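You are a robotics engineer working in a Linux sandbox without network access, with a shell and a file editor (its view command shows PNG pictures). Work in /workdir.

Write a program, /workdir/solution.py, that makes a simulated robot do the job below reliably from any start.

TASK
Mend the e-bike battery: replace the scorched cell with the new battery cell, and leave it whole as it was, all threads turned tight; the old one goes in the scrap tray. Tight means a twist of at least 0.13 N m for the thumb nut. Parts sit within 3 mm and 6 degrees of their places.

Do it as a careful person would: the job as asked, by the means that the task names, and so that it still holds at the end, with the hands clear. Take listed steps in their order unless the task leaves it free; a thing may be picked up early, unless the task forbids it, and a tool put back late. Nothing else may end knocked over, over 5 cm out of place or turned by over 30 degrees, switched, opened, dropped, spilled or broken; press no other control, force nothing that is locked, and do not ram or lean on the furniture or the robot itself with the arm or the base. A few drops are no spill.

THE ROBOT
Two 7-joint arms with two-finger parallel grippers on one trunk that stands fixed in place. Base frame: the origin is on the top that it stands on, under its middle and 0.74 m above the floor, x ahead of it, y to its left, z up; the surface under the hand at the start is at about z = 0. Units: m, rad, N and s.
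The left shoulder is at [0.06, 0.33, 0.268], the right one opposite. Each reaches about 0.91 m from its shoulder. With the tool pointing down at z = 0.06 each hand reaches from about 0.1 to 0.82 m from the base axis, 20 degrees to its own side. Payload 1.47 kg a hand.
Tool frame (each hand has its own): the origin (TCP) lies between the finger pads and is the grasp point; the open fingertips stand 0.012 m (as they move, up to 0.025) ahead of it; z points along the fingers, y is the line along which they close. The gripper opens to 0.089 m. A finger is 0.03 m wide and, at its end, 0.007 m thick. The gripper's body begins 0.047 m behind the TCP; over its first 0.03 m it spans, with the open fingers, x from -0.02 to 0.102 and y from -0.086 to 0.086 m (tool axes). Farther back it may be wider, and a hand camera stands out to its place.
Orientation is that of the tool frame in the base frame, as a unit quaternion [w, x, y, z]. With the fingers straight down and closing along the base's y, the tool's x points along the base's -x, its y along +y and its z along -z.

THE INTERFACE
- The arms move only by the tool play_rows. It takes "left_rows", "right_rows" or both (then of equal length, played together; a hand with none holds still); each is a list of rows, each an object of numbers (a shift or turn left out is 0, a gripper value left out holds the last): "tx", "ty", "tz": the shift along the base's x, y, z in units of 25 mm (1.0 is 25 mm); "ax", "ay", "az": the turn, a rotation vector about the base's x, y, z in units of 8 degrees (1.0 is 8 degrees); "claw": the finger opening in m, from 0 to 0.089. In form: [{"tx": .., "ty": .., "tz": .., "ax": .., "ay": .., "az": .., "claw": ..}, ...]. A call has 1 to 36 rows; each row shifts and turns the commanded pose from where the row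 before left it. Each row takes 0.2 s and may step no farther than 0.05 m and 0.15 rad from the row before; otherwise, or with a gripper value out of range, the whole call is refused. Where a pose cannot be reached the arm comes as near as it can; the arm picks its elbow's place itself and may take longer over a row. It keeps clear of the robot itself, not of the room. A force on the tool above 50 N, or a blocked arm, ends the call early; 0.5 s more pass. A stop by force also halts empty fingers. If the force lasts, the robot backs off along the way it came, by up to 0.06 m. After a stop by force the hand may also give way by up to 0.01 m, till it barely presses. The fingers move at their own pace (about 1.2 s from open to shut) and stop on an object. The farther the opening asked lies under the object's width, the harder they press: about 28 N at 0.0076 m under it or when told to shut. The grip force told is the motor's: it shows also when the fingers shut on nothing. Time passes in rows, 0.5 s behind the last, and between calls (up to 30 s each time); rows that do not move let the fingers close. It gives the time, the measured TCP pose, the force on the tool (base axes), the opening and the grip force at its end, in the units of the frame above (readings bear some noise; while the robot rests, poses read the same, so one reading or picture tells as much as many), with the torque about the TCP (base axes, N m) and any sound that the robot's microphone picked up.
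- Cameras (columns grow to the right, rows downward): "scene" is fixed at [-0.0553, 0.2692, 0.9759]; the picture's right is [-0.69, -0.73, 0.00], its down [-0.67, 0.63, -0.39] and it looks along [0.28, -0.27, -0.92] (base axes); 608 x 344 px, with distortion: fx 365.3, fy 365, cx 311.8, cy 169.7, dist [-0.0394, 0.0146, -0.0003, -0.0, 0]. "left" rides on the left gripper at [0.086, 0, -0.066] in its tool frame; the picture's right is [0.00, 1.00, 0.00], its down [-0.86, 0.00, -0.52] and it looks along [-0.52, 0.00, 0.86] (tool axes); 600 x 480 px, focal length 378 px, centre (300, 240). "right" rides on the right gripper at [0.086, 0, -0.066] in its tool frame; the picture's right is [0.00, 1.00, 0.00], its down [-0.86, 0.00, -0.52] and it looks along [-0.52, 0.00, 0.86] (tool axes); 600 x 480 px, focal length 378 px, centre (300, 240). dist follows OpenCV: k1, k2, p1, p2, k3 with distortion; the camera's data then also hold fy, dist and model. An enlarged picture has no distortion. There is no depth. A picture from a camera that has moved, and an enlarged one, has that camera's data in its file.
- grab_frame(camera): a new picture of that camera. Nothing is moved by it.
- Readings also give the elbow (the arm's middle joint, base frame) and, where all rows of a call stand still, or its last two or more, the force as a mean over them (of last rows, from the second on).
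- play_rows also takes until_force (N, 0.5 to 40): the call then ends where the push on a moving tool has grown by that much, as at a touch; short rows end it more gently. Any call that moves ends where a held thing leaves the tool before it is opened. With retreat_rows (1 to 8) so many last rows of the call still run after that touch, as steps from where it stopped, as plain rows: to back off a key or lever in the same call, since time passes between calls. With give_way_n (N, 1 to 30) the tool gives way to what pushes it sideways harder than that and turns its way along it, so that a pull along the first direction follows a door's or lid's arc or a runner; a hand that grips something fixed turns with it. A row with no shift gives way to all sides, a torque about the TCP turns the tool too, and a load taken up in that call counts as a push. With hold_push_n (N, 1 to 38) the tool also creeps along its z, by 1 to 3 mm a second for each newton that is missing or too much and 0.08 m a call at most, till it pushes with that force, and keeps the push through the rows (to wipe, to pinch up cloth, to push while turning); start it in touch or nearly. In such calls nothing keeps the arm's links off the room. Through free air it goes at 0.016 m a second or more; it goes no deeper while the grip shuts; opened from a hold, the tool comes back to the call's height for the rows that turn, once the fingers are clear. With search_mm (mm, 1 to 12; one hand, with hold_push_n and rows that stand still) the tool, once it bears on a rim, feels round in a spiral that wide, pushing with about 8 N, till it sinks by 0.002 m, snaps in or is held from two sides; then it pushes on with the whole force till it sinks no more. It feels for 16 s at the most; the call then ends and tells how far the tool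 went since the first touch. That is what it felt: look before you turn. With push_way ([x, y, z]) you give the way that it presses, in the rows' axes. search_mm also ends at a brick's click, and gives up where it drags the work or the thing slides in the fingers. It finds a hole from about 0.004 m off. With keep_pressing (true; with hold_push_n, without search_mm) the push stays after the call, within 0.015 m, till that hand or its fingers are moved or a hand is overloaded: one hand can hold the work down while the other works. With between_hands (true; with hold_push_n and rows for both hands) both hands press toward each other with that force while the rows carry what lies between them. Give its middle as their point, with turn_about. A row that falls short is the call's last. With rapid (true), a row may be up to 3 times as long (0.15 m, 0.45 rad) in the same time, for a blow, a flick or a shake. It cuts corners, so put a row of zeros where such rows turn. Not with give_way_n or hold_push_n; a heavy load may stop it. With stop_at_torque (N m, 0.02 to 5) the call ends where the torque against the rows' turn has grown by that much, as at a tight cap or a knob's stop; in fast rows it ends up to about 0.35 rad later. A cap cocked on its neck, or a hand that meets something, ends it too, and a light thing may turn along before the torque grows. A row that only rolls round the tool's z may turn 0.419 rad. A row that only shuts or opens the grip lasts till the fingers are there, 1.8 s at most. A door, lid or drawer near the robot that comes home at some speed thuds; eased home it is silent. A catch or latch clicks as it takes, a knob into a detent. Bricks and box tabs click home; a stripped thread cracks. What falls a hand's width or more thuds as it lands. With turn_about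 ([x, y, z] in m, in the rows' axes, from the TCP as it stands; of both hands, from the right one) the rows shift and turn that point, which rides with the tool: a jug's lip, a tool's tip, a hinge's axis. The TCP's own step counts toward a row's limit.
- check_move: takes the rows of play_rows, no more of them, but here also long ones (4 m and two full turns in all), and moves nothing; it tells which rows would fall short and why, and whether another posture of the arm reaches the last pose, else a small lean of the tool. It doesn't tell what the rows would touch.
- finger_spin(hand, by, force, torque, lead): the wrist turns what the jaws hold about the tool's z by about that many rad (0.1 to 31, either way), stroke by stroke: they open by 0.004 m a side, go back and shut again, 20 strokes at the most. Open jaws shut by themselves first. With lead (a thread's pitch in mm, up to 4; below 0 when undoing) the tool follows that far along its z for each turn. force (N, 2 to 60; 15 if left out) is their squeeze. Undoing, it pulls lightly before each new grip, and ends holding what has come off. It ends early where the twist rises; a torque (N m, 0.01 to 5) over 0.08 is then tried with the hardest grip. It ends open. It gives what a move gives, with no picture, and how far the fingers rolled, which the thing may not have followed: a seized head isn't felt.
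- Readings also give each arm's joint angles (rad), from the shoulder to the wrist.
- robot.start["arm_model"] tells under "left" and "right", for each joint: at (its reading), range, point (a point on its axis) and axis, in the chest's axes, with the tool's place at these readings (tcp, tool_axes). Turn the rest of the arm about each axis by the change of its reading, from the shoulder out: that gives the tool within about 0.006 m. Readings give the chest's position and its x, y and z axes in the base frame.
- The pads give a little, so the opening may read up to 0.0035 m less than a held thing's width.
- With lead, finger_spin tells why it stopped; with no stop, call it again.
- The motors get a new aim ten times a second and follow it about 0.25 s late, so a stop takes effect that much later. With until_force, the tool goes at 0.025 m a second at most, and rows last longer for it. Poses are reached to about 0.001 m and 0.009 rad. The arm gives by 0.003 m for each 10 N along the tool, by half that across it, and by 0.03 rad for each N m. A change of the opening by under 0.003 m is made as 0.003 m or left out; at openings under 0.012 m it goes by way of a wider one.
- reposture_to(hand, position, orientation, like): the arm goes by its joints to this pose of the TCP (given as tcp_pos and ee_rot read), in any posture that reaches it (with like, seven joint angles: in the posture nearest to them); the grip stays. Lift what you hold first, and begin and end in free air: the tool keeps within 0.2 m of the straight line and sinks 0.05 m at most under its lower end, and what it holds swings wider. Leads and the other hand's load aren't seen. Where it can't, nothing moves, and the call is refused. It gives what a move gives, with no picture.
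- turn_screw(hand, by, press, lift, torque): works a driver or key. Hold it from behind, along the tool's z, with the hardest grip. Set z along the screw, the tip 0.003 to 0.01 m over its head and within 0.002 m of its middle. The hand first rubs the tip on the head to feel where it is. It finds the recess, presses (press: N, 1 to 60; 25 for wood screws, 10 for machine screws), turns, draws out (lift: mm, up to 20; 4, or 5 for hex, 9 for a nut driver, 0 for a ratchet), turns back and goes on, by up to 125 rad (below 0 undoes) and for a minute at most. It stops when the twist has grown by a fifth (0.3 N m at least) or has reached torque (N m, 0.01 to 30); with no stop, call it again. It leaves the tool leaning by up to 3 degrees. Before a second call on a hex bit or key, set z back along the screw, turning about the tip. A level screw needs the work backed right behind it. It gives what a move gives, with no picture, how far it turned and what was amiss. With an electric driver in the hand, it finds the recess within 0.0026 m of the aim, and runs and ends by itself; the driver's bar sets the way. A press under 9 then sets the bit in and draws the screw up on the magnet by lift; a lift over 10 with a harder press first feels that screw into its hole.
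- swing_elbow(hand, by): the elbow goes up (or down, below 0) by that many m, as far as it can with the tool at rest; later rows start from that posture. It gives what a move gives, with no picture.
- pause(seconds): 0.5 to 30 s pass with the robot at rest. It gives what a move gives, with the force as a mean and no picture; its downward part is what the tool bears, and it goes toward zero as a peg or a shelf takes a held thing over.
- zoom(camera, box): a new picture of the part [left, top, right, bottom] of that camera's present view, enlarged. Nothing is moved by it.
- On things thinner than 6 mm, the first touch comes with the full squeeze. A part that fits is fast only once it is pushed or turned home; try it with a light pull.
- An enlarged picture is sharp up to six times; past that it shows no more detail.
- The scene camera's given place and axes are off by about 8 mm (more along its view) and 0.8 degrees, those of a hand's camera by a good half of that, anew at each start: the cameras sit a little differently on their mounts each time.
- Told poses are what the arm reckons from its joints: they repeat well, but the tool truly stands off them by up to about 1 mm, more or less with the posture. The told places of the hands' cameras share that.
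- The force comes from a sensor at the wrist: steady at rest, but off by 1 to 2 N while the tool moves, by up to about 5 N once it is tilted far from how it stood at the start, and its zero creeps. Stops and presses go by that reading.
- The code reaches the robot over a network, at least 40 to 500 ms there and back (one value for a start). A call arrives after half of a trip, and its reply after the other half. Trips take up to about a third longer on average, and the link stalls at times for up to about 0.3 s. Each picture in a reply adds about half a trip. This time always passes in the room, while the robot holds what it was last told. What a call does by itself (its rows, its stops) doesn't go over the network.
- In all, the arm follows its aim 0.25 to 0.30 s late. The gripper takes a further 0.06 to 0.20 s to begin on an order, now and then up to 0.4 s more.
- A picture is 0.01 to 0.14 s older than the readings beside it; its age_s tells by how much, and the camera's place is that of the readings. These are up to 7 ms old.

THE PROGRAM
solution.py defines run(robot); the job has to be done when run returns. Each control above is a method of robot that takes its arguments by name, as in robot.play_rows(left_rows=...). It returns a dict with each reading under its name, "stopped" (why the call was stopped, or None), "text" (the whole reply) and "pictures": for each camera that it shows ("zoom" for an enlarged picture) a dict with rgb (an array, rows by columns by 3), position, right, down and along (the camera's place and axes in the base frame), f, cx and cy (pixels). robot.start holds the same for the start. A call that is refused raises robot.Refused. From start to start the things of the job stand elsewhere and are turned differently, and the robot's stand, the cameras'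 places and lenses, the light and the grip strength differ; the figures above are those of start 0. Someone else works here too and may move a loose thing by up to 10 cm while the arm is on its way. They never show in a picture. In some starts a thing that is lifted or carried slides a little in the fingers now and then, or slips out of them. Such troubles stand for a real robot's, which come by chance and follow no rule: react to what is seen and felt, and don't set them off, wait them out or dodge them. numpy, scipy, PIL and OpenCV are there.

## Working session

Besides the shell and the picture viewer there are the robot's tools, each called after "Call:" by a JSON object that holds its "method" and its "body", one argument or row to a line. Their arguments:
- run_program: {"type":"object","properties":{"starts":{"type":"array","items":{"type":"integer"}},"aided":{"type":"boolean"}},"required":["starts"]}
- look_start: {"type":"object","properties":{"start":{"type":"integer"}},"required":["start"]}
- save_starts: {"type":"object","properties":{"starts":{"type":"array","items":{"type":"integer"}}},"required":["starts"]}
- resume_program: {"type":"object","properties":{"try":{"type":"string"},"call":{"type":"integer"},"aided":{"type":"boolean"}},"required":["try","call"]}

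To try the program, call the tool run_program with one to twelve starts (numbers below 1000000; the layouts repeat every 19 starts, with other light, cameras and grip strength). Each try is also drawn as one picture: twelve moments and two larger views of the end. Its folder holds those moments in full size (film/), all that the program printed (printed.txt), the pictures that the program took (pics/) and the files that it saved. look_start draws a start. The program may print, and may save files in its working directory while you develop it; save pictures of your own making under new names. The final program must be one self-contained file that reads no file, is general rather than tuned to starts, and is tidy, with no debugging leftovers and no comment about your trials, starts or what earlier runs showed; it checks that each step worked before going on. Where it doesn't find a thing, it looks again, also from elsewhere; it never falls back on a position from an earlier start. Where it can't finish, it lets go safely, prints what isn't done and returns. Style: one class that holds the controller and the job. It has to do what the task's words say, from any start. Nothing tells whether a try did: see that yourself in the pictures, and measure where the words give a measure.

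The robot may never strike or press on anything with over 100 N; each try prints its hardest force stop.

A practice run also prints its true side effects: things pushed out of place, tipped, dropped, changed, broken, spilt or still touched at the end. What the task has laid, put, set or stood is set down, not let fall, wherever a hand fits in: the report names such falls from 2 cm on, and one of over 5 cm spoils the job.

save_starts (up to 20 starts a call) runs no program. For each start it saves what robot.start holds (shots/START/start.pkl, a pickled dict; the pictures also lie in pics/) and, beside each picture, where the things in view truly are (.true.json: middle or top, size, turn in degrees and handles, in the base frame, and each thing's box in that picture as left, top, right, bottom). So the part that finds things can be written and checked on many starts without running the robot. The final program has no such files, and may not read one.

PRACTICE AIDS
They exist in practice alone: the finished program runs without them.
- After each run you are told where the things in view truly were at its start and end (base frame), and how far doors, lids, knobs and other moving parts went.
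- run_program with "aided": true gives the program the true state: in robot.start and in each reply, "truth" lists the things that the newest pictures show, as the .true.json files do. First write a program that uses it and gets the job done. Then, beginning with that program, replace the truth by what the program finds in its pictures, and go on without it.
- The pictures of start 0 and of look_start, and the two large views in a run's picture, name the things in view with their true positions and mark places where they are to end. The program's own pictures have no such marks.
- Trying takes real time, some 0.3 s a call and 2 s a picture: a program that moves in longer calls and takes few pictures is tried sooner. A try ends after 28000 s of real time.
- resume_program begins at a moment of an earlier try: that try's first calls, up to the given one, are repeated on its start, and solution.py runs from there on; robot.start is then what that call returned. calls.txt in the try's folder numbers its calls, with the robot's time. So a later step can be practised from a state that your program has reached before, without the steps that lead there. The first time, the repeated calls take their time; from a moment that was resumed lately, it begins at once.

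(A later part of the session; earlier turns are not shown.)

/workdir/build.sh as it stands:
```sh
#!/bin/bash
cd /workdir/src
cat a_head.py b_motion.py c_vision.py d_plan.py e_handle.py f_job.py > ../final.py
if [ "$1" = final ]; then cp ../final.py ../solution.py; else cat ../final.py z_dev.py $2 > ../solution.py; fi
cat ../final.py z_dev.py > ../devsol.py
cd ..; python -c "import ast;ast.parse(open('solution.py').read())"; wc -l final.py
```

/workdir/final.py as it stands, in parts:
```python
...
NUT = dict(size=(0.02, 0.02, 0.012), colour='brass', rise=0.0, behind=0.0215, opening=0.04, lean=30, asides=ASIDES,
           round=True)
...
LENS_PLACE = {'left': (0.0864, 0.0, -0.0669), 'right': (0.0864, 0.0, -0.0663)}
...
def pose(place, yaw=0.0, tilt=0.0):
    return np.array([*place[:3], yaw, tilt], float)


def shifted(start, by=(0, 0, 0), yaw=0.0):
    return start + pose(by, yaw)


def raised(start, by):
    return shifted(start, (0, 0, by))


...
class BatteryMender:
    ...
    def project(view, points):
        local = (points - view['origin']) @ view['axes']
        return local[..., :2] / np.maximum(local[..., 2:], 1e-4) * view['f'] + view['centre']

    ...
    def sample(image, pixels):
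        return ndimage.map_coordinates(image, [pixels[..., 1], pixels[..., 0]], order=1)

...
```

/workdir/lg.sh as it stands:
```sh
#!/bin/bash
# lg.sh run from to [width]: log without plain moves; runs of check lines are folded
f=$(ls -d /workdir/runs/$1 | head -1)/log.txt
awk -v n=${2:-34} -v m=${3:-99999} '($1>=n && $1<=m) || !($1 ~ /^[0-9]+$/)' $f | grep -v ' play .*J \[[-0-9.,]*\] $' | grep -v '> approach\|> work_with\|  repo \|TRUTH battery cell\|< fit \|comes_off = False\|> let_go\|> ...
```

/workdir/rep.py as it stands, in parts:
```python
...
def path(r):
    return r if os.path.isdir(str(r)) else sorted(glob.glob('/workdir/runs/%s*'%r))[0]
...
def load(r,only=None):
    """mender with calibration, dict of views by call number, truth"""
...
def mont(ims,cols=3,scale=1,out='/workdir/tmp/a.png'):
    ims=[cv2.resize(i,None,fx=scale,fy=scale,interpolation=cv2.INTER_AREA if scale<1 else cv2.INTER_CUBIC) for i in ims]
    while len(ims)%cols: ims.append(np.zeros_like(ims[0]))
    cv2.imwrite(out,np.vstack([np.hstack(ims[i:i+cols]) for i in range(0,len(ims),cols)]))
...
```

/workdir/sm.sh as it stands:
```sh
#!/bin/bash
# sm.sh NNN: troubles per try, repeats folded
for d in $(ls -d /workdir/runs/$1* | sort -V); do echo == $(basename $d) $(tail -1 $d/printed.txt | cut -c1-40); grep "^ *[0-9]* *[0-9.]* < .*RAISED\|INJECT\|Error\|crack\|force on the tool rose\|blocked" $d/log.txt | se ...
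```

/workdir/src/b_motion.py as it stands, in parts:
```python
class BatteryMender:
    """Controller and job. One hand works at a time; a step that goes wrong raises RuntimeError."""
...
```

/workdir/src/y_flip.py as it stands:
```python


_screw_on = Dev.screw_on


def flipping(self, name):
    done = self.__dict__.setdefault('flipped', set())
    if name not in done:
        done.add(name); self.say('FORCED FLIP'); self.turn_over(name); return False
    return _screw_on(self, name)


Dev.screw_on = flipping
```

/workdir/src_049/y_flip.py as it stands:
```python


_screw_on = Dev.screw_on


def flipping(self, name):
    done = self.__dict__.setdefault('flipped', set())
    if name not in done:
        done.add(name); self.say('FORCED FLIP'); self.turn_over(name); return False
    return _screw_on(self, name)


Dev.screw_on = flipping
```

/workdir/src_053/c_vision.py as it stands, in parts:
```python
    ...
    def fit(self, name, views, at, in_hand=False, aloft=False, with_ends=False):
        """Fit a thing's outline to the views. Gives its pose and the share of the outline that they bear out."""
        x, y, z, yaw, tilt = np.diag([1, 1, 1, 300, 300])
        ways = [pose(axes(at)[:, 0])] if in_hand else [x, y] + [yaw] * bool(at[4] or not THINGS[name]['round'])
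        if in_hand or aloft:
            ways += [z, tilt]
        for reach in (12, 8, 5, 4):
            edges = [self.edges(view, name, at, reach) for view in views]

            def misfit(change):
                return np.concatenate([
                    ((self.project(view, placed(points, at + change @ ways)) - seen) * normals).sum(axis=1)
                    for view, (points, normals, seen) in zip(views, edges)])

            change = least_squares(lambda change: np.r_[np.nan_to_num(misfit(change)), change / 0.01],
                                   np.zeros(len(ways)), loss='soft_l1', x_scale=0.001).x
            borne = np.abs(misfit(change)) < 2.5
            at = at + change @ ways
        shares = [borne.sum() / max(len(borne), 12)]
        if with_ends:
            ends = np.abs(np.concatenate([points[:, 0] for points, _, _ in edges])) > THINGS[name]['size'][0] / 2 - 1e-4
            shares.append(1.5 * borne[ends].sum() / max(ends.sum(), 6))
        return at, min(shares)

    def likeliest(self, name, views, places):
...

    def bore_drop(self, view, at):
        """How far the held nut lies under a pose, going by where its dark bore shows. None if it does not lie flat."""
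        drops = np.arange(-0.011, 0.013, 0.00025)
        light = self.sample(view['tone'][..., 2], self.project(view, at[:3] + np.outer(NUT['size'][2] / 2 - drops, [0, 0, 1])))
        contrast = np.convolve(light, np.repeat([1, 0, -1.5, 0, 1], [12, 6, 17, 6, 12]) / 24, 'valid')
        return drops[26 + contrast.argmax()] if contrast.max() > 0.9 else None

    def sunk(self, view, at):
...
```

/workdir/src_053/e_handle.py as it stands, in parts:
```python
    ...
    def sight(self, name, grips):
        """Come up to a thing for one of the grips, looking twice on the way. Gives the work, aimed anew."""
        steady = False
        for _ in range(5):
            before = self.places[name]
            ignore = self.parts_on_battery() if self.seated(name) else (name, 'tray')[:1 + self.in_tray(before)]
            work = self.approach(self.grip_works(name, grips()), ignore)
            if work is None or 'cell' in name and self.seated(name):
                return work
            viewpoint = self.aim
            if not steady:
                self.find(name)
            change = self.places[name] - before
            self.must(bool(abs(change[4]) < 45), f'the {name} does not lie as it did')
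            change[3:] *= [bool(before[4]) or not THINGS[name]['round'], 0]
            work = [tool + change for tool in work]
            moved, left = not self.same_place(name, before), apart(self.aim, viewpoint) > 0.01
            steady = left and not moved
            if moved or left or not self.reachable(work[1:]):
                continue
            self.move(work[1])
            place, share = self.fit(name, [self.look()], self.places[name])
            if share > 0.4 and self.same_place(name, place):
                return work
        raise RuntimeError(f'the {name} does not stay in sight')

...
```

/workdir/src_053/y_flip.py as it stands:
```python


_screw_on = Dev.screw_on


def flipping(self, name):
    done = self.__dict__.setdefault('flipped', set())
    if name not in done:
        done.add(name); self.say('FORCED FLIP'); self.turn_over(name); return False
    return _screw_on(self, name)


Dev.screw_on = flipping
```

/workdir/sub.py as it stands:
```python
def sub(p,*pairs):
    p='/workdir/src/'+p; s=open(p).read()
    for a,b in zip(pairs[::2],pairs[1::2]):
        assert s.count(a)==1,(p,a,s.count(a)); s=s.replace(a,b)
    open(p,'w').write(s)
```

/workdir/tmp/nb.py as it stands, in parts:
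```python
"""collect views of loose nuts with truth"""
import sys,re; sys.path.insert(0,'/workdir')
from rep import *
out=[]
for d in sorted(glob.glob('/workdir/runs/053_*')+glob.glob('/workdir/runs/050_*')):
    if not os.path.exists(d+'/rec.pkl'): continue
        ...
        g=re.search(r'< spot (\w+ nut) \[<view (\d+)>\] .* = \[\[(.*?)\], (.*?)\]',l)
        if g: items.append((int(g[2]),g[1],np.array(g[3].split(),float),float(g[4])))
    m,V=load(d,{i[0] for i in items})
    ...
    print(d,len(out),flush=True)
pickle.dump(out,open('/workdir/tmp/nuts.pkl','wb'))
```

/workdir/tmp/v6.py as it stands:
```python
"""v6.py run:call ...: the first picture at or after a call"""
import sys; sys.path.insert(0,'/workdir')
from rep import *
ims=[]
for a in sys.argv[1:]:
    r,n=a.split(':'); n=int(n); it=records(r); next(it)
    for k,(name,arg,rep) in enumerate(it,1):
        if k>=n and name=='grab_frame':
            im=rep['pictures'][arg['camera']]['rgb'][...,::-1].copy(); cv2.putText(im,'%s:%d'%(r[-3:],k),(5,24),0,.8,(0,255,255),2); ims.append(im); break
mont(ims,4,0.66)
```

```bash
cd /workdir; sed -i "s#+glob.glob('/workdir/runs/050_\*')##" tmp/nb.py; time python tmp/nb.py; cat > tmp/nb2.py <<'E'
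import sys; sys.path.insert(0,'/workdir')
from rep import *
D=pickle.load(open('/workdir/tmp/nuts.pkl','rb')); m=BatteryMender.__new__(BatteryMender)
def bore(view,at):
    way=(at[:3]-view['origin'])*[1,1,0]; way/=np.linalg.norm(way)
    offs=np.arange(-0.02,0.02,0.00025)
    light=m.sample(view['tone'][...,2],m.project(view,at[:3]+[0,0,0.007]+np.outer(offs,way)))
    c=np.convolve(light,np.repeat([1,0,-1.5,0,1],[12,6,17,6,12])/24,'valid')
    return offs[26+c.argmax()],c.max(),way
R=[]
for d,n,at,share,T,tilt,v in D:
    o,c,way=bore(v,at); e=(at[:3]-T)*[1,1,0]; ang=np.degrees(np.arctan2(np.linalg.norm((at[:3]-v['origin'])[:2]),v['origin'][2]))
    R.append((tilt,ang,share,1e3*e@way,1e3*(e@way+o),1e3*np.cross(way,e)[2],c,v['origin'][2]))
R=np.array(R)
for t in np.unique(R[:,0].round(-1)):
    for lo,hi in((0,25),(25,42),(42,55),(55,90)):
        S=R[(R[:,0].round(-1)==t)&(R[:,1]>=lo)&(R[:,1]<hi)]
        if len(S): print('tilt',t,'ang',lo,hi,'n',len(S),'share %.2f'%S[:,2].mean(),'old %.1f+-%.1f new %.1f+-%.1f side %.1f contrast min %.2f mean %.2f max %.2f'%(S[:,3].mean(),S[:,3].std(),S[:,4].mean(),S[:,4].std(),S[:,5].std(),S[:,6].min(),S[:,6].mean(),S[:,6].max()))
print(R[(abs(R[:,4])>3)&(R[:,6]>0.9)].round(2))
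E
python tmp/nb2.py
```

```text
/workdir/runs/053_start256 1
/workdir/runs/053_start262 7
/workdir/runs/053_start266 27
/workdir/runs/053_start273 44
/workdir/runs/053_start285 45
/workdir/runs/053_start286 62
/workdir/runs/053_start287 67
/workdir/runs/053_start288 81
/workdir/runs/053_start289 105
/workdir/runs/053_start290 117
/workdir/runs/053_start291 136
/workdir/runs/053_start292 160
tilt 0.0 ang 0 25 n 15 share 1.00 old -0.6+-0.7 new -0.5+-0.7 side 0.5 contrast min 2.30 mean 2.57 max 2.86
tilt 0.0 ang 25 42 n 38 share 0.97 old -0.8+-0.7 new -0.7+-0.7 side 0.5 contrast min 1.81 mean 2.31 max 2.80
tilt 0.0 ang 42 55 n 8 share 0.77 old -1.1+-1.4 new -1.2+-1.0 side 0.6 contrast min 1.64 mean 1.84 max 2.02
tilt 0.0 ang 55 90 n 1 share 0.75 old -0.1+-0.0 new -0.1+-0.0 side 0.0 contrast min 1.74 mean 1.74 max 1.74
tilt 90.0 ang 0 25 n 8 share 0.64 old 0.8+-2.5 new 1.9+-9.3 side 1.3 contrast min 0.27 mean 0.66 max 1.07
tilt 90.0 ang 25 42 n 10 share 0.81 old -0.3+-1.3 new -10.3+-2.4 side 1.0 contrast min 0.67 mean 0.90 max 1.68
tilt 180.0 ang 0 25 n 29 share 1.00 old -1.2+-1.4 new -0.5+-0.7 side 0.5 contrast min 1.58 mean 2.38 max 2.68
tilt 180.0 ang 25 42 n 27 share 0.99 old -2.7+-0.8 new -0.4+-0.8 side 0.5 contrast min 1.88 mean 2.27 max 2.53
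tilt 180.0 ang 42 55 n 23 share 0.75 old -9.1+-2.5 new -1.6+-1.1 side 0.7 contrast min 1.56 mean 1.84 max 2.55
tilt 180.0 ang 55 90 n 1 share 0.89 old -13.6+-0.0 new -4.1+-0.0 side 0.0 contrast min 1.38 mean 1.38 max 1.38
[[ 90.    27.     0.73  -2.69  -8.69  -0.38   0.99   0.17]
 [  0.    52.19   0.77  -4.29  -3.29   0.29   1.85   0.11]
 [180.    50.17   0.73 -12.06  -3.31  -0.2    1.95   0.11]
 [180.    46.4    0.91 -10.02  -3.52  -0.01   1.97   0.13]
 [180.    50.35   0.8  -11.67  -3.17  -0.25   1.87   0.11]
 [180.    52.46   0.82 -12.65  -3.4   -0.27   1.81   0.11]
 [180.    55.09   0.89 -13.6   -4.1    0.5    1.38   0.13]
 [ 90.     4.44   0.68   3.36  10.11   0.78   0.94   0.21]
 [ 90.    25.77   0.89   1.02  -8.98   0.04   1.68   0.18]
 [ 90.    26.67   0.84  -1.01  -7.26  -0.48   1.21   0.18]
 [ 90.     2.72   0.66   2.78   9.28  -0.51   1.07   0.21]]
real	0m13.435s
user	0m11.415s
sys	0m1.735s
```

```bash
cd /workdir; cat > tmp/e32.py <<'E'
from sub import sub
sub('c_vision.py','''    def bore_drop(self, view, at):
        """How far the held nut lies under a pose, going by where its dark bore shows. None if it does not lie flat."""
        drops = np.arange(-0.011, 0.013, 0.00025)
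        light = self.sample(view['tone'][..., 2], self.project(view, at[:3] + np.outer(NUT['size'][2] / 2 - drops, [0, 0, 1])))
        contrast = np.convolve(light, np.repeat([1, 0, -1.5, 0, 1], [12, 6, 17, 6, 12]) / 24, 'valid')
        return drops[26 + contrast.argmax()] if contrast.max() > 0.9 else None
''','''    def bore_shift(self, view, at, way=(0, 0, -1), span=(-0.0045, 0.0065)):
        """How far along a way from a pose a nut lies, going by its dark bore. None if it does not lie flat."""
        shifts = np.arange(span[0] - 0.0065, span[1] + 0.0066, 0.00025)
        line = raised(at, NUT['size'][2] / 2)[:3] + np.outer(shifts, way)
        light = self.sample(view['tone'][..., 2], self.project(view, line))
        contrast = np.convolve(light, np.repeat([1, 0, -1.5, 0, 1], [12, 6, 17, 6, 12]) / 24, 'valid')
        return shifts[26 + contrast.argmax()] if contrast.max() > 0.9 else None

    def by_bore(self, view, at):
        """A nut's pose, put right by its bore: one that lies upside down seems nearer by its outline."""
        ray = at[:3] - view['origin']
        out = np.hypot(*ray[:2])
        away = ray * [1, 1, 0] / out
        return shifted(at, away * (self.bore_shift(view, at, away, (0, min(0.01 * out / abs(ray[2]), 0.015))) or 0))
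''','''        return at, min(shares)
''','''        return self.by_bore(views[-1], at) if 'nut' in name else at, min(shares)
''')
E
PYTHONPATH=. python tmp/e32.py; sed -i 's/bore_drop/bore_shift/g' src/e_handle.py mock.py; ./build.sh
sed -i "s#g=re.search(.*#g=re.search(r'< (?:spot|fit) (\\\\w+ nut) \\\\[<view (\\\\d+)>\\\\] .* = \\\\[\\\\[(.*?)\\\\], (.*?)\\\\]',l)#; s#if g: items.append#if g and float(g[4])>0.35 and int(g[2]) not in [i[0] for i in items]: items.append#" tmp/nb.py; python tmp/nb.py | tail -1
cat > tmp/nb3.py <<'E'
import sys; sys.path.insert(0,'/workdir')
from rep import *
D=pickle.load(open('/workdir/tmp/nuts.pkl','rb')); m=BatteryMender.__new__(BatteryMender); m.places={}
R=[]; rng=np.random.default_rng(0)
for d,n,at0,share0,T,tilt,v in D:
    at,share=m.fit('first nut',[v],pose((*(T[:2]+rng.normal(0,.001,2)),.006)))
    way=(at[:3]-v['origin'])*[1,1,0]; way/=np.linalg.norm(way)
    e=(at[:3]-T)*[1,1,0]; ang=np.degrees(np.arctan2(np.linalg.norm((at[:3]-v['origin'])[:2]),v['origin'][2]))
    R.append((tilt,ang,share,1e3*(at0[:3]-T)@way,1e3*(e@way),1e3*np.cross(way,e)[2],v['origin'][2]))
R=np.array(R)
for t in np.unique(R[:,0].round(-1)):
    for lo,hi in((0,25),(25,42),(42,55),(55,90)):
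        S=R[(R[:,0].round(-1)==t)&(R[:,1]>=lo)&(R[:,1]<hi)]
        if len(S): print('tilt',t,'ang',lo,hi,'n',len(S),'share %.2f min %.2f'%(S[:,2].mean(),S[:,2].min()),'old %.1f+-%.1f new %.1f+-%.1f side %.1f'%(S[:,3].mean(),S[:,3].std(),S[:,4].mean(),S[:,4].std(),S[:,5].std()))
print(R[(abs(R[:,4])>3)|(R[:,2]<.5)].round(2))
E
python tmp/nb3.py
```

```text
1548 final.py
/workdir/runs/053_start292 260
tilt 0.0 ang 0 25 n 14 share 1.00 min 0.97 old -0.5+-0.7 new -0.4+-0.6 side 0.5
tilt 0.0 ang 25 42 n 68 share 0.94 min 0.66 old -0.9+-0.7 new -0.2+-0.7 side 0.5
tilt 0.0 ang 42 55 n 8 share 0.77 min 0.75 old -1.1+-1.4 new 0.3+-1.0 side 0.6
tilt 0.0 ang 55 90 n 13 share 0.73 min 0.70 old -1.3+-1.3 new 0.5+-1.1 side 0.4
tilt 90.0 ang 0 25 n 8 share 0.62 min 0.59 old 1.2+-2.0 new 0.7+-2.5 side 1.3
tilt 90.0 ang 25 42 n 25 share 0.85 min 0.27 old -0.7+-1.5 new -0.6+-1.6 side 1.0
tilt 180.0 ang 0 25 n 26 share 1.00 min 0.98 old -1.0+-1.3 new -0.3+-0.6 side 0.5
tilt 180.0 ang 25 42 n 62 share 0.95 min 0.70 old -3.3+-0.9 new 0.0+-0.8 side 0.5
tilt 180.0 ang 42 55 n 17 share 0.76 min 0.68 old -9.6+-2.0 new -0.5+-1.3 side 0.8
tilt 180.0 ang 55 90 n 19 share 0.59 min 0.36 old -9.4+-3.7 new 0.7+-1.1 side 0.5
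[[ 90.     4.43   0.66   3.4    3.35   0.9    0.21]
 [180.    61.86   0.45 -14.27   1.58  -0.23   0.07]
 [180.    61.41   0.45 -14.38   0.85   0.44   0.07]
 [180.    61.33   0.43 -14.2    1.02   1.07   0.08]
 [180.    61.22   0.45 -14.14   1.07   0.47   0.08]
 [180.    61.46   0.43  -5.25   1.79   0.16   0.07]
 [ 90.    31.04   0.95  -3.73  -3.75  -0.36   0.14]
 [ 90.     2.25   0.62   0.52  -3.38  -0.61   0.22]
 [180.    62.69   0.39  -6.62   1.21   0.2    0.07]
 [180.    62.47   0.36  -8.64   0.44   0.2    0.07]
 [180.    61.01   0.45  -6.27   0.23  -0.23   0.08]
 [ 90.     3.51   0.64   3.76   3.75   1.54   0.22]
 [ 90.    32.53   0.27  -0.63   0.9    3.31   0.14]]
```

```bash
cd /workdir; sed -i 's/if share > 0.4 and self.same_place/if share > 0.3 and self.same_place/' src/e_handle.py; ./build.sh; cat tmp/s1.py; python tmp/s1.py | tail -70; python - <<'E'
import json,glob,numpy as np
for s in range(19):
    fs=glob.glob(f'/workdir/shots/{s}/pics/*scene*.true.json')
    if not fs: continue
    T=json.load(open(fs[0])); T=T['things'] if isinstance(T,dict) and 'things' in T else T
    L=[t for t in T if 'leaflet' in t['name'] or 'instruc' in t['name']]; C=[t for t in T if 'cover' in t['name']]
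    if not L or not C: print(s,[t['name'] for t in T]); continue
    L=L[0];C=C[0]; c=np.array(C.get('centre',C.get('top'))); l=np.array(L.get('centre',L.get('top'))); a=np.radians(L['yaw']); u=np.array([np.cos(a),np.sin(a)]); n=np.array([u[1],-u[0]]); n*=-np.sign(n[0])
    ends=[l[:2]+n*.0965+k*u*.21 for k in(-1,1)]
    print(s,c[:2],L['yaw'],'foot ends rel',[(e-c[:2]).round(3).tolist() for e in ends])
E
```

```text
1548 final.py
import glob,re,sys
for d in sorted(glob.glob('runs/0[3-9]*/log.txt')):
    L=open(d).read().split('\n'); out=open(d.replace('log.txt','printed.txt')).read().strip()[:60]
    t0=None; inj=-99
    for i,l in enumerate(L):
        p=l.split()
        if len(p)<3 or not p[0].isdigit(): continue
        if 'INJECT' in l: inj=int(p[0])
        if '< pick = True' in l or 'comes_off = True' in l: t0=float(p[1])
        if 'held thing left' in l and int(p[0])-inj>3:
            nm=next((re.search('RAISED the (.*) slipped',m) for m in L[i:i+6] if 'slipped' in m),None)
            at=re.search(r'at (\[.*?\])',l).group(1); row=re.search(r'play (\d+).*stopped in row (\d+)',l)
            rec=[m for m in L[i:i+60] if '< spot' in m]
            print(d[5:-8],p[0],nm and nm.group(1),'dt %.0f'%(float(p[1])-(t0 or 0)),row and row.group(2)+'/'+row.group(1),at,'|',out[:50])
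032_start198 129 second nut dt 14 15/15 [0.39, -0.4207, 0.0475] | Stopped because there is no way to the first nut. 
032_start204 346 cover dt 3 9/14 [0.2153, -0.0055, 0.1954] | The battery is mended.
032_start204 371 cover dt 36 11/13 [0.1382, 0.0495, 0.1613] | The battery is mended.
039_start198 152 bar dt 37 5/5 [0.2749, 0.08, 0.1272] | The battery is mended.
039_start202 51 cover dt 3 12/16 [0.3164, 0.154, 0.1316] | The battery is mended.
039_start202 290 old cell dt 4 15/22 [0.1789, -0.0563, 0.1408] | The battery is mended.
039_start202 488 new cell dt 12 11/26 [0.1191, 0.1224, 0.1805] | The battery is mended.
042_start211 52 cover dt 5 18/36 [0.3237, -0.179, 0.1315] | The battery is mended.
042_start211 198 new cell dt 29 3/3 [0.1283, -0.0194, 0.1264] | The battery is mended.
042_start211 257 new cell dt 23 3/3 [0.3997, -0.3394, 0.0841] | The battery is mended.
042_start213 151 bar dt 3 11/14 [0.1408, 0.0921, 0.0609] | Stopped because there is no way to the bar. Not do
042_start214 254 bar dt 2 6/23 [0.516, -0.0817, 0.116] | The battery is mended.
045_start229 246 bar dt 34 5/5 [0.3907, 0.0101, 0.0497] | The battery is mended.
045_start229 335 first nut dt 2 8/17 [0.1955, 0.0223, 0.0718] | The battery is mended.
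045_start233 198 new cell dt 3 9/13 [0.3085, 0.142, 0.1804] | The battery is mended.
046_start245 88 first nut dt 3 1/29 [0.2759, -0.1074, 0.1453] | Stopped because the second nut does not go into it
046_start246 204 new cell dt 1 1/12 [0.2334, 0.1968, 0.1047] | The battery is mended.
046_start248 49 cover dt 8 34/36 [0.4029, -0.3643, 0.1285] | The battery is mended.
048_start255 85 first nut dt 2 4/4 [0.2747, -0.0572, 0.1445] | The battery is mended.
048_start255 285 second nut dt 42 20/20 [0.5499, -0.3699, 0.0475] | The battery is mended.
049_start256 129 second nut dt 8 19/36 [0.1865, 0.011, 0.07] | CRASH  calls')
                           ^^^^^^^^
049_start266 176 old cell dt 5 18/30 [0.1599, -0.0328, 0.1102] | CRASH  calls')
                           ^^^^^^^^
049_start266 309 second nut dt 7 27/36 [0.2745, -0.0787, 0.0815] | CRASH  calls')
                           ^^^^^^^^
049_start266 355 second nut dt 2 5/32 [0.2989, -0.1679, 0.0689] | CRASH  calls')
                           ^^^^^^^^
051_start273 410 second nut dt 50 4/22 [0.1746, 0.2664, 0.1749] | Stopped because the right arm fell short. Not done
051_start273 447 second nut dt 79 3/18 [0.175, 0.2666, 0.1739] | Stopped because the right arm fell short. Not done
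051_start284 198 new cell dt 3 9/15 [0.2353, 0.1059, 0.1485] | The battery is mended.
053_start256 129 second nut dt 6 13/36 [0.2013, 0.1127, 0.0705] | Stopped because the cells cannot be looked at. Not
053_start262 91 first nut dt 7 18/18 [0.1108, 0.0992, 0.0486] | The battery is mended.
053_start262 261 second nut dt 23 3/3 [0.3205, 0.2367, 0.0847] | The battery is mended.
053_start262 614 first nut dt 3 None [0.1288, 0.1244, 0.0791] | The battery is mended.
053_start266 217 new cell dt 5 10/35 [0.1234, 0.127, 0.111] | Stopped because there is no way to the second nut.
053_start266 285 new cell dt 4 12/21 [0.2732, -0.0121, 0.135] | Stopped because there is no way to the second nut.
053_start266 374 second nut dt 18 33/36 [0.1371, 0.0883, 0.1453] | Stopped because there is no way to the second nut.
053_start266 580 second nut dt 7 27/36 [0.2597, -0.0187, 0.1276] | Stopped because there is no way to the second nut.
053_start273 361 second nut dt 3 9/13 [0.4873, -0.1304, 0.0453] | The battery is mended.
053_start285 208 new cell dt 6 17/36 [0.0823, 0.1217, 0.3035] | Stopped because there is no room for the new cell.
053_start286 425 None dt 39 1/1 [0.383, 0.167, 0.0325] | Stopped because the fingers missed the second nut.
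053_start286 470 None dt 38 1/1 [0.3815, 0.1685, 0.0314] | Stopped because the fingers missed the second nut.
053_start286 560 None dt 38 1/1 [0.3827, 0.1682, 0.0348] | Stopped because the fingers missed the second nut.
053_start286 608 None dt 41 1/1 [0.3819, 0.1666, 0.0313] | Stopped because the fingers missed the second nut.
053_start286 655 None dt 40 3/25 [0.3807, 0.1684, 0.1051] | Stopped because the fingers missed the second nut.
053_start288 258 second nut dt 5 14/17 [0.1495, 0.0018, 0.0973] | The battery is mended.
053_start288 508 first nut dt 29 1/1 [0.1738, -0.0361, 0.0504] | The battery is mended.
053_start289 214 new cell dt 12 12/21 [0.2729, 0.2495, 0.1307] | The battery is mended.
053_start289 277 new cell dt 3 10/16 [0.2619, 0.1478, 0.1789] | The battery is mended.
053_start289 482 second nut dt 8 30/34 [0.2557, 0.2755, 0.138] | The battery is mended.
053_start289 575 first nut dt 4 10/10 [0.3298, 0.2006, 0.0479] | The battery is mended.
053_start292 381 second nut dt 9 28/36 [0.3099, 0.0008, 0.0898] | The battery is mended.
053_start292 428 second nut dt 48 2/2 [0.2684, 0.1183, 0.04] | The battery is mended.
0 [0.225 0.08 ] -101.0 foot ends rel [[0.192, 0.282], [0.112, -0.131]]
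1 [0.275 0.03 ] -100.0 foot ends rel [[0.251, 0.215], [0.178, -0.199]]
2 [0.275 0.03 ] -79.0 foot ends rel [[0.102, 0.128], [0.182, -0.285]]
3 [0.275 0.13 ] -89.0 foot ends rel [[0.087, 0.342], [0.094, -0.078]]
4 [0.225 0.18 ] -92.0 foot ends rel [[0.193, 0.124], [0.178, -0.296]]
5 [0.275 0.18 ] -71.0 foot ends rel [[0.121, 0.286], [0.258, -0.111]]
6 [0.225 0.18 ] -107.0 foot ends rel [[0.253, 0.188], [0.13, -0.214]]
7 [0.175 0.13 ] -73.0 foot ends rel [[0.076, 0.287], [0.199, -0.115]]
8 [0.275 0.08 ] -92.0 foot ends rel [[0.119, 0.134], [0.104, -0.286]]
9 [0.275 0.13 ] -70.0 foot ends rel [[0.047, 0.035], [0.191, -0.359]]
10 [0.275 0.03 ] -91.0 foot ends rel [[0.127, 0.158], [0.12, -0.262]]
11 [0.175 0.13 ] -84.0 foot ends rel [[0.148, 0.159], [0.192, -0.259]]
12 [0.225 0.13 ] -101.0 foot ends rel [[0.228, 0.106], [0.148, -0.307]]
13 [0.225 0.18 ] -82.0 foot ends rel [[0.134, 0.265], [0.193, -0.151]]
14 [0.275 0.03 ] -100.0 foot ends rel [[0.247, 0.113], [0.174, -0.301]]
15 [0.225 0.08 ] -78.0 foot ends rel [[0.132, 0.126], [0.219, -0.284]]
16 [0.275 0.03 ] -75.0 foot ends rel [[0.097, 0.187], [0.206, -0.219]]
17 [0.275 0.03 ] -100.0 foot ends rel [[0.249, 0.167], [0.176, -0.247]]
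18 [0.175 0.03 ] -93.0 foot ends rel [[0.245, 0.292], [0.223, -0.128]]
```

```bash
cd /workdir; python mock.py q 0 9 12 2>&1 | tail; ./build.sh dev y_flip.py; df -h /workdir | tail -1
```

```text
layout 0 The battery is mended.
    [('r', [0.008, 0.227, 0.068, -54.359, 30.0]), ('r', [0.53, -0.36, 0.07, -138.652, 0.0])] 9s
layout 9 The battery is mended.
    [('r', [0.164, 0.307, 0.068, -172.957, -30.0]), ('r', [0.11, 0.09, 0.07, -51.789, 0.0])] 7s
layout 12 The battery is mended.
    [('r', [0.03, 0.228, 0.07, -251.557, -15.0]), ('r', [0.24, -0.1, 0.07, -83.047, 0.0])] 13s
1548 final.py
/dev/vda        252G   15G   67G  19% /
```

Call:
{"method": "run_program", "body": {
  "starts": [256,285,286,266,293,294,295,296,297,298,299,300],
  "aided": true
}}

```text
start 256: the program ran to its end; ended at 1589 s after 856 calls; force stops 0; side effects: none; picture: runs/054_start256/film.png
truly, at the start (base frame, m): battery cell middle [0.149, 0.305, 0.035], turned 153.0 degrees; battery cover middle [0.275, 0.13, 0.06], turned -90.0 degrees; pack scrap top [0.143, -0.111, 0.004], turned -57.0 degrees; cell block middle [0.275, 0.46, 0.011], turned -90.0 degrees; battery leaflet middle [0.485, 0.001, 0.133], turned -70.0 degrees
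truly, at the end (base frame, m): battery cell middle [0.275, 0.142, 0.043], turned -143.0 degrees; battery cover middle [0.275, 0.13, 0.06], turned -90.0 degrees; scorched cell middle [0.143, -0.111, 0.039], turned -110.0 degrees; pack scrap top [0.143, -0.111, 0.004], turned -57.0 degrees
The battery is mended.

start 285: the program ran to its end; ended at 1234 s after 646 calls; force stops 0; side effects: none; picture: runs/054_start285/film.png
truly, at the start (base frame, m): battery cell middle [0.003, 0.233, 0.035], turned -59.0 degrees; battery cover middle [0.225, 0.08, 0.06], turned -90.0 degrees; pack scrap top [0.175, -0.213, 0.004], turned -69.0 degrees; battery leaflet middle [0.472, 0.137, 0.133], turned -101.0 degrees; scrap tray middle [0.175, -0.213, 0.013], turned -69.0 degrees; cell block middle [0.225, 0.41, 0.011], turned -90.0 degrees
truly, at the end (base frame, m): battery cell middle [0.225, 0.092, 0.043], turned -5.0 degrees; battery cover middle [0.225, 0.08, 0.06], turned -90.0 degrees; scorched cell middle [0.175, -0.213, 0.039], turned -135.0 degrees; pack scrap top [0.175, -0.213, 0.004], turned -69.0 degrees; scrap tray middle [0.175, -0.213, 0.013], turned -69.0 degrees
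The battery is mended.

start 286: the program ran to its end; ended at 1138 s after 618 calls; force stops 0; side effects: none; picture: runs/054_start286/film.png
truly, at the start (base frame, m): battery cell middle [0.413, 0.312, 0.035], turned 170.0 degrees; battery cover middle [0.275, 0.03, 0.06], turned -90.0 degrees; pack scrap top [0.148, -0.179, 0.004], turned -97.0 degrees; battery leaflet middle [0.585, 0.021, 0.133], turned -100.0 degrees; scrap tray middle [0.148, -0.179, 0.013], turned -97.0 degrees; cell block middle [0.275, 0.36, 0.011], turned -90.0 degrees
truly, at the end (base frame, m): battery cell middle [0.276, 0.042, 0.043], turned 124.0 degrees; battery cover middle [0.275, 0.03, 0.06], turned -90.0 degrees; scorched cell middle [0.15, -0.178, 0.039], turned -121.0 degrees; pack scrap top [0.148, -0.179, 0.004], turned -97.0 degrees
The battery is mended.

start 266: the program ran to its end; ended at 1132 s after 590 calls; force stops 0; side effects: none; picture: runs/054_start266/film.png
truly, at the start (base frame, m): battery cell middle [0.003, 0.233, 0.035], turned -59.0 degrees; battery cover middle [0.225, 0.08, 0.06], turned -90.0 degrees; pack scrap top [0.175, -0.213, 0.004], turned -69.0 degrees; battery leaflet middle [0.472, 0.137, 0.133], turned -101.0 degrees; cell block middle [0.225, 0.41, 0.011], turned -90.0 degrees; scrap tray middle [0.175, -0.213, 0.013], turned -69.0 degrees
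truly, at the end (base frame, m): battery cell middle [0.225, 0.092, 0.043], turned 157.0 degrees; battery cover middle [0.225, 0.08, 0.06], turned -90.0 degrees; scorched cell middle [0.176, -0.212, 0.039], turned -134.0 degrees; pack scrap top [0.175, -0.213, 0.004], turned -69.0 degrees; scrap tray middle [0.175, -0.213, 0.013], turned -69.0 degrees
The battery is mended.

start 293: the program ran to its end; ended at 1293 s after 709 calls; force stops 0; side effects: none; picture: runs/054_start293/film.png
truly, at the start (base frame, m): battery cell middle [0.443, 0.303, 0.035], turned 10.0 degrees; battery cover middle [0.275, 0.08, 0.06], turned -90.0 degrees; pack scrap top [0.257, -0.248, 0.004], turned -81.0 degrees; battery leaflet middle [0.483, 0.001, 0.133], turned -92.0 degrees; scrap tray middle [0.257, -0.248, 0.013], turned -81.0 degrees; cell block middle [0.275, 0.41, 0.011], turned -90.0 degrees
truly, at the end (base frame, m): battery cell middle [0.276, 0.091, 0.043], turned 102.0 degrees; battery cover middle [0.275, 0.08, 0.06], turned -90.0 degrees; scorched cell middle [0.258, -0.247, 0.039], turned -157.0 degrees; pack scrap top [0.257, -0.248, 0.004], turned -81.0 degrees; scrap tray middle [0.257, -0.248, 0.013], turned -81.0 degrees
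The battery is mended.

start 294: the program ran to its end; ended at 1291 s after 845 calls; force stops 0; side effects: none; picture: runs/054_start294/film.png
truly, at the start (base frame, m): battery cell middle [0.149, 0.305, 0.035], turned 153.0 degrees; battery cover middle [0.275, 0.13, 0.06], turned -90.0 degrees; pack scrap top [0.143, -0.111, 0.004], turned -57.0 degrees; cell block middle [0.275, 0.46, 0.011], turned -90.0 degrees; battery leaflet middle [0.485, 0.001, 0.133], turned -70.0 degrees
truly, at the end (base frame, m): battery cell middle [0.275, 0.142, 0.043], turned -136.0 degrees; battery cover middle [0.275, 0.13, 0.06], turned -90.0 degrees; scorched cell middle [0.143, -0.111, 0.039], turned -111.0 degrees; pack scrap top [0.143, -0.111, 0.004], turned -57.0 degrees
The battery is mended.

start 295: the program ran to its end; ended at 450 s after 193 calls; force stops 0; side effects: none; picture: runs/054_start295/film.png
truly, at the start (base frame, m): battery cell middle [0.211, 0.025, 0.035], turned 41.0 degrees; battery cover middle [0.275, 0.03, 0.06], turned -90.0 degrees; pack scrap top [0.146, -0.098, 0.004], turned 10.0 degrees; battery leaflet middle [0.495, -0.024, 0.133], turned -91.0 degrees; cell block middle [0.275, 0.36, 0.011], turned -90.0 degrees; scrap tray middle [0.146, -0.098, 0.013], turned 10.0 degrees
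truly, at the end (base frame, m): 
Stopped because the new cell would have to go in upside down. Not done: find the scorched cell; put the scorched cell in the scrap tray; fit the new cell; put the bar back on; put the second nut back on; put the first nut back on; put the cover back on

start 296: the program ran to its end; ended at 1100 s after 648 calls; force stops 0; side effects: none; picture: runs/054_start296/film.png
truly, at the start (base frame, m): battery cell middle [0.032, 0.243, 0.035], turned 152.0 degrees; battery cover middle [0.175, 0.13, 0.06], turned -90.0 degrees; pack scrap top [0.105, -0.154, 0.004], turned -126.0 degrees; battery leaflet middle [0.441, 0.09, 0.133], turned -84.0 degrees; cell block middle [0.175, 0.46, 0.011], turned -90.0 degrees
truly, at the end (base frame, m): battery cell middle [0.175, 0.142, 0.043], turned -11.0 degrees; battery cover middle [0.175, 0.13, 0.06], turned -90.0 degrees; scorched cell middle [0.104, -0.154, 0.039], turned -104.0 degrees; pack scrap top [0.105, -0.154, 0.004], turned -126.0 degrees
The battery is mended.

start 297: the program ran to its end; ended at 1162 s after 683 calls; force stops 0; side effects: none; picture: runs/054_start297/film.png
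truly, at the start (base frame, m): battery cell middle [0.026, 0.244, 0.035], turned 63.0 degrees; battery cover middle [0.225, 0.13, 0.06], turned -90.0 degrees; pack scrap top [0.147, -0.186, 0.004], turned -54.0 degrees; battery leaflet middle [0.508, 0.011, 0.133], turned -101.0 degrees; cell block middle [0.225, 0.46, 0.011], turned -90.0 degrees
truly, at the end (base frame, m): battery cell middle [0.224, 0.143, 0.043], turned -124.0 degrees; battery cover middle [0.225, 0.13, 0.06], turned -90.0 degrees; scorched cell middle [0.148, -0.188, 0.039], turned -122.0 degrees; pack scrap top [0.147, -0.186, 0.004], turned -54.0 degrees
The battery is mended.

start 298: the program ran to its end; ended at 1289 s after 784 calls; force stops 0; side effects: none; picture: runs/054_start298/film.png
truly, at the start (base frame, m): battery cover middle [0.225, 0.18, 0.06], turned -90.0 degrees; pack scrap top [0.209, -0.077, 0.004], turned -110.0 degrees; battery leaflet middle [0.484, 0.25, 0.133], turned -82.0 degrees; cell block middle [0.225, 0.51, 0.011], turned -90.0 degrees; scrap tray middle [0.209, -0.077, 0.013], turned -110.0 degrees
truly, at the end (base frame, m): battery cell middle [0.225, 0.192, 0.043], turned 147.0 degrees; battery cover middle [0.225, 0.18, 0.06], turned -90.0 degrees; scorched cell middle [0.21, -0.077, 0.039], turned -121.0 degrees; pack scrap top [0.209, -0.077, 0.004], turned -110.0 degrees
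The battery is mended.

start 299: the program ran to its end; ended at 1143 s after 576 calls; force stops 0; side effects: none; picture: runs/054_start299/film.png
truly, at the start (base frame, m): battery cell middle [0.154, 0.226, 0.035], turned -45.0 degrees; battery cover middle [0.275, 0.03, 0.06], turned -90.0 degrees; pack scrap top [0.376, 0.003, 0.004], turned 89.0 degrees; battery leaflet middle [0.581, -0.081, 0.133], turned -100.0 degrees; scrap tray middle [0.376, 0.003, 0.013], turned 89.0 degrees; cell block middle [0.275, 0.36, 0.011], turned -90.0 degrees
truly, at the end (base frame, m): battery cell middle [0.275, 0.042, 0.043], turned -50.0 degrees; battery cover middle [0.275, 0.03, 0.06], turned -90.0 degrees; scorched cell middle [0.376, 0.004, 0.039], turned -133.0 degrees; pack scrap top [0.376, 0.003, 0.004], turned 89.0 degrees; battery leaflet middle [0.581, -0.081, 0.133], turned -100.0 degrees
The battery is mended.

start 300: the program ran to its end; ended at 1108 s after 619 calls; force stops 0; side effects: none; picture: runs/054_start300/film.png
truly, at the start (base frame, m): battery cell middle [0.33, 0.149, 0.035], turned 93.0 degrees; battery cover middle [0.225, 0.08, 0.06], turned -90.0 degrees; pack scrap top [0.199, -0.169, 0.004], turned -90.0 degrees; cell block middle [0.225, 0.41, 0.011], turned -90.0 degrees; battery leaflet middle [0.495, 0.021, 0.133], turned -78.0 degrees; scrap tray middle [0.199, -0.169, 0.013], turned -90.0 degrees
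truly, at the end (base frame, m): battery cell middle [0.224, 0.092, 0.043], turned 123.0 degrees; battery cover middle [0.225, 0.08, 0.06], turned -90.0 degrees; scorched cell middle [0.199, -0.167, 0.039], turned -131.0 degrees; pack scrap top [0.199, -0.169, 0.004], turned -90.0 degrees; scrap tray middle [0.199, -0.169, 0.013], turned -90.0 degrees
The battery is mended.
```

```bash
cd /workdir; ./sm.sh 054; ./lg.sh 054_start295 30 200 200 | tail -32; python tmp/v6.py 054_start295:176 054_start295:180 054_start295:186 054_start295:160
```

```text
== 054_start256 The battery is mended.
51 the cover slipped; 105 the first nut slipped x2; 826 the cover has slid in the fingers
== 054_start266 The battery is mended.
290 the second nut slipped x2; 564 the cover slipped
== 054_start285 The battery is mended.
== 054_start286 The battery is mended.
== 054_start293 The battery is mended.
345 the second nut slipped x2
== 054_start294 The battery is mended.
129 the second nut slipped; 647 the first nut slipped x3
== 054_start295 Stopped because the new cell would have
174 the new cell would have to go in upside down x3
== 054_start296 The battery is mended.
== 054_start297 The battery is mended.
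== 054_start298 The battery is mended.
215 the new cell slipped; 463 the second nut slipped x2; 753 the cover has slid in the fingers
== 054_start299 The battery is mended.
== 054_start300 The battery is mended.
 159 376.1 paus 0 {'seconds': 0.5} aim [0.2859 0.0239 0.1055 -89.8451 0.] at [0.2768, 0.0235, 0.1077] w 0.0239 g 27.5 F [-19.4, -3.4, 8.5] J [1.2,0.0,-0.2,2.4,0.0,0.7,-0.6] 
 160 376.1 TRUTH contact rail [0.276, 0.03, 0.083] -90.0 0
 161 377.5 > measure_load
 162 377.5 < measure_load RAISED the bar sits askew in the hand
 164 380.7 > put_aside
 164 380.7 > put ~
 166 388.9 < approach = [[0.35 -0.3 0.0474 -180.0019 0.], [0.35 -0.3 0.0274 -180.0019 0.], [0.35 -0.3 0.1074 -180.0019 0.], [0.35 -0.3 0.0274 -180.0019 0.]] (0.6s)
 167 390.8 play 10 {'until_force': 3.0} aim [0.35 -0.3 0.0094 -180.0019 0.] at [0.3505, -0.3002, 0.0308] w 0.0239 g 27.5 F [-0.5, -0.3, -1.0] J [0.6,-0.1,-0.5,2.9,-0.2,0.4,0.3] !! stopped in row 6: to
 167 390.8 < touch_down [0.35 -0.3 0.0274 -180.0019 0.] = 0.00335 
 168 392.1 play 6 {'until_force': 8} aim [0.35 -0.3 0.0094 -180.0019 0.] at [0.3503, -0.2999, 0.0294] w 0.0239 g 28.1 F [-0.6, -0.5, 0.9] J [0.6,-0.1,-0.5,2.9,-0.2,0.4,0.2] !! stopped in row 3: touch
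 168 392.1 < touch_down [0.35 -0.3 0.0274 -180.0019 0.] 8 = 0.00195 
 171 394.9 TRUTH contact rail [0.357, -0.3, 0.005] 180.0 0
 171 394.9 < spot bar [<view 171>] [0.3502 -0.2999 0.0043 -180.344 0.] 0.14 = [[0.351 -0.3102 0.0043 -180.2308 0.], 0.9979] (0.9s)
 171 394.9 > inspect_row
 173 404.9 < approach = [[0.2256 0.0301 0.19 0.1005 0.]] 
 174 404.9 < inspect_row = [<view 174>, ~] (0.5s)
 174 404.9 < find_old_cell RAISED the new cell would have to go in upside down
 174 404.9 > recover
 178 414.6 < approach = [[0.38 -0.33 0.36 -180. 0.]] 
 179 416.2 > inspect_row
 181 423.2 < approach = [[0.2256 0.0301 0.19 0.1005 0.]] 
 182 423.2 < inspect_row = [<view 182>, ~] 
 182 423.2 < find_old_cell RAISED the new cell would have to go in upside down
 182 423.2 > recover
 186 433.0 < approach = [[0.38 -0.33 0.36 -180. 0.]] 
 187 434.1 > inspect_row
 189 441.2 < approach = [[0.2256 0.0301 0.19 0.1005 0.]] 
 190 441.2 < inspect_row = [<view 190>, ~] 
 190 441.2 < find_old_cell RAISED the new cell would have to go in upside down
 190 441.2 > give_up
 192 448.7 < approach = [[0.38 -0.33 0.36 -180. 0.]] 
 193 449.7 END real 445 s lens [0. 0. 0. 0. 0. 0.]
```

View /workdir/tmp/a.png

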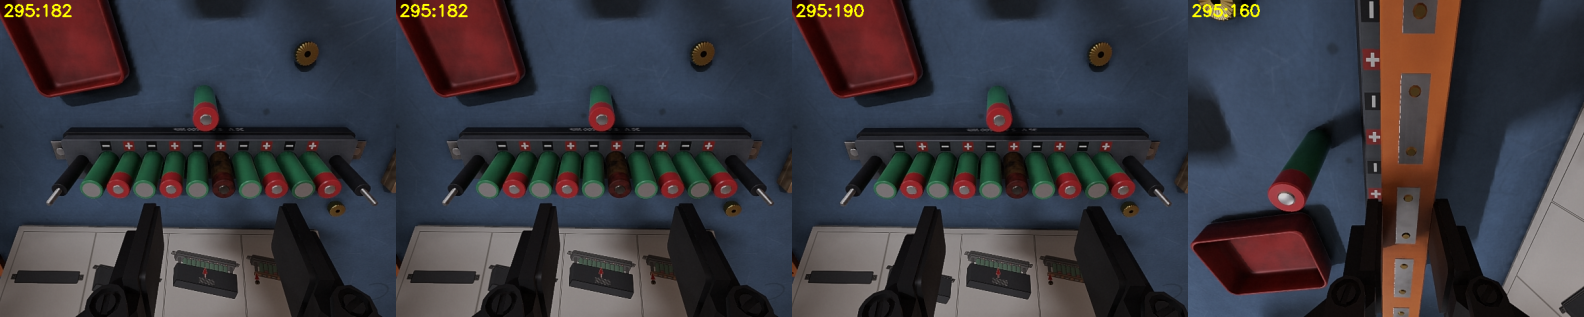

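```bash
cd /workdir; cat > tmp/cal1.py <<'E'
import sys; sys.path.insert(0,'/workdir')
from rep import *
ims=[]
for r in sys.argv[1:]:
    m,V=load(r,set())
    for h in LENS_PLACE:
        views=[s for s in m.shots if s['hand']==h]; top=260
        grey = np.percentile([view['rgb'][top:].max(axis=2) for view in views], 70, axis=0).astype(np.float32)
        dark = grey < 0.62*np.median(grey[:40])
        print(r,h,np.median(grey[:40]),grey[170,80],grey[170,520],m.lens_error[h])
        ims+=[cv2.cvtColor(np.clip(grey*2,0,255).astype(np.uint8),cv2.COLOR_GRAY2BGR),cv2.cvtColor(dark.astype(np.uint8)*255,cv2.COLOR_GRAY2BGR)]
mont(ims,2)
E
python tmp/cal1.py 054_start295 054_start296; grep -h "END real" runs/0[3-5]*/log.txt | awk '{print $8,$9,$10}' | grep -c '^\[0\. 0\. 0\.$'; grep -h "END real" runs/0[3-5]*/log.txt | wc -l
```

```text
054_start295 left 115.5 27.0 31.0 [-0.0006 -0.0019  0.0006  0.0006  0.      0.0012]
054_start295 right 97.6 102.1 18.9 [0. 0. 0. 0. 0. 0.]
054_start296 left 112.5 27.5 34.0 [-0.0048 -0.0032  0.0007  0.001  -0.001   0.0044]
054_start296 right 131.7 32.8 29.8 [ 0.0013 -0.0014  0.0023  0.0007 -0.0003 -0.004 ]
1
115
```

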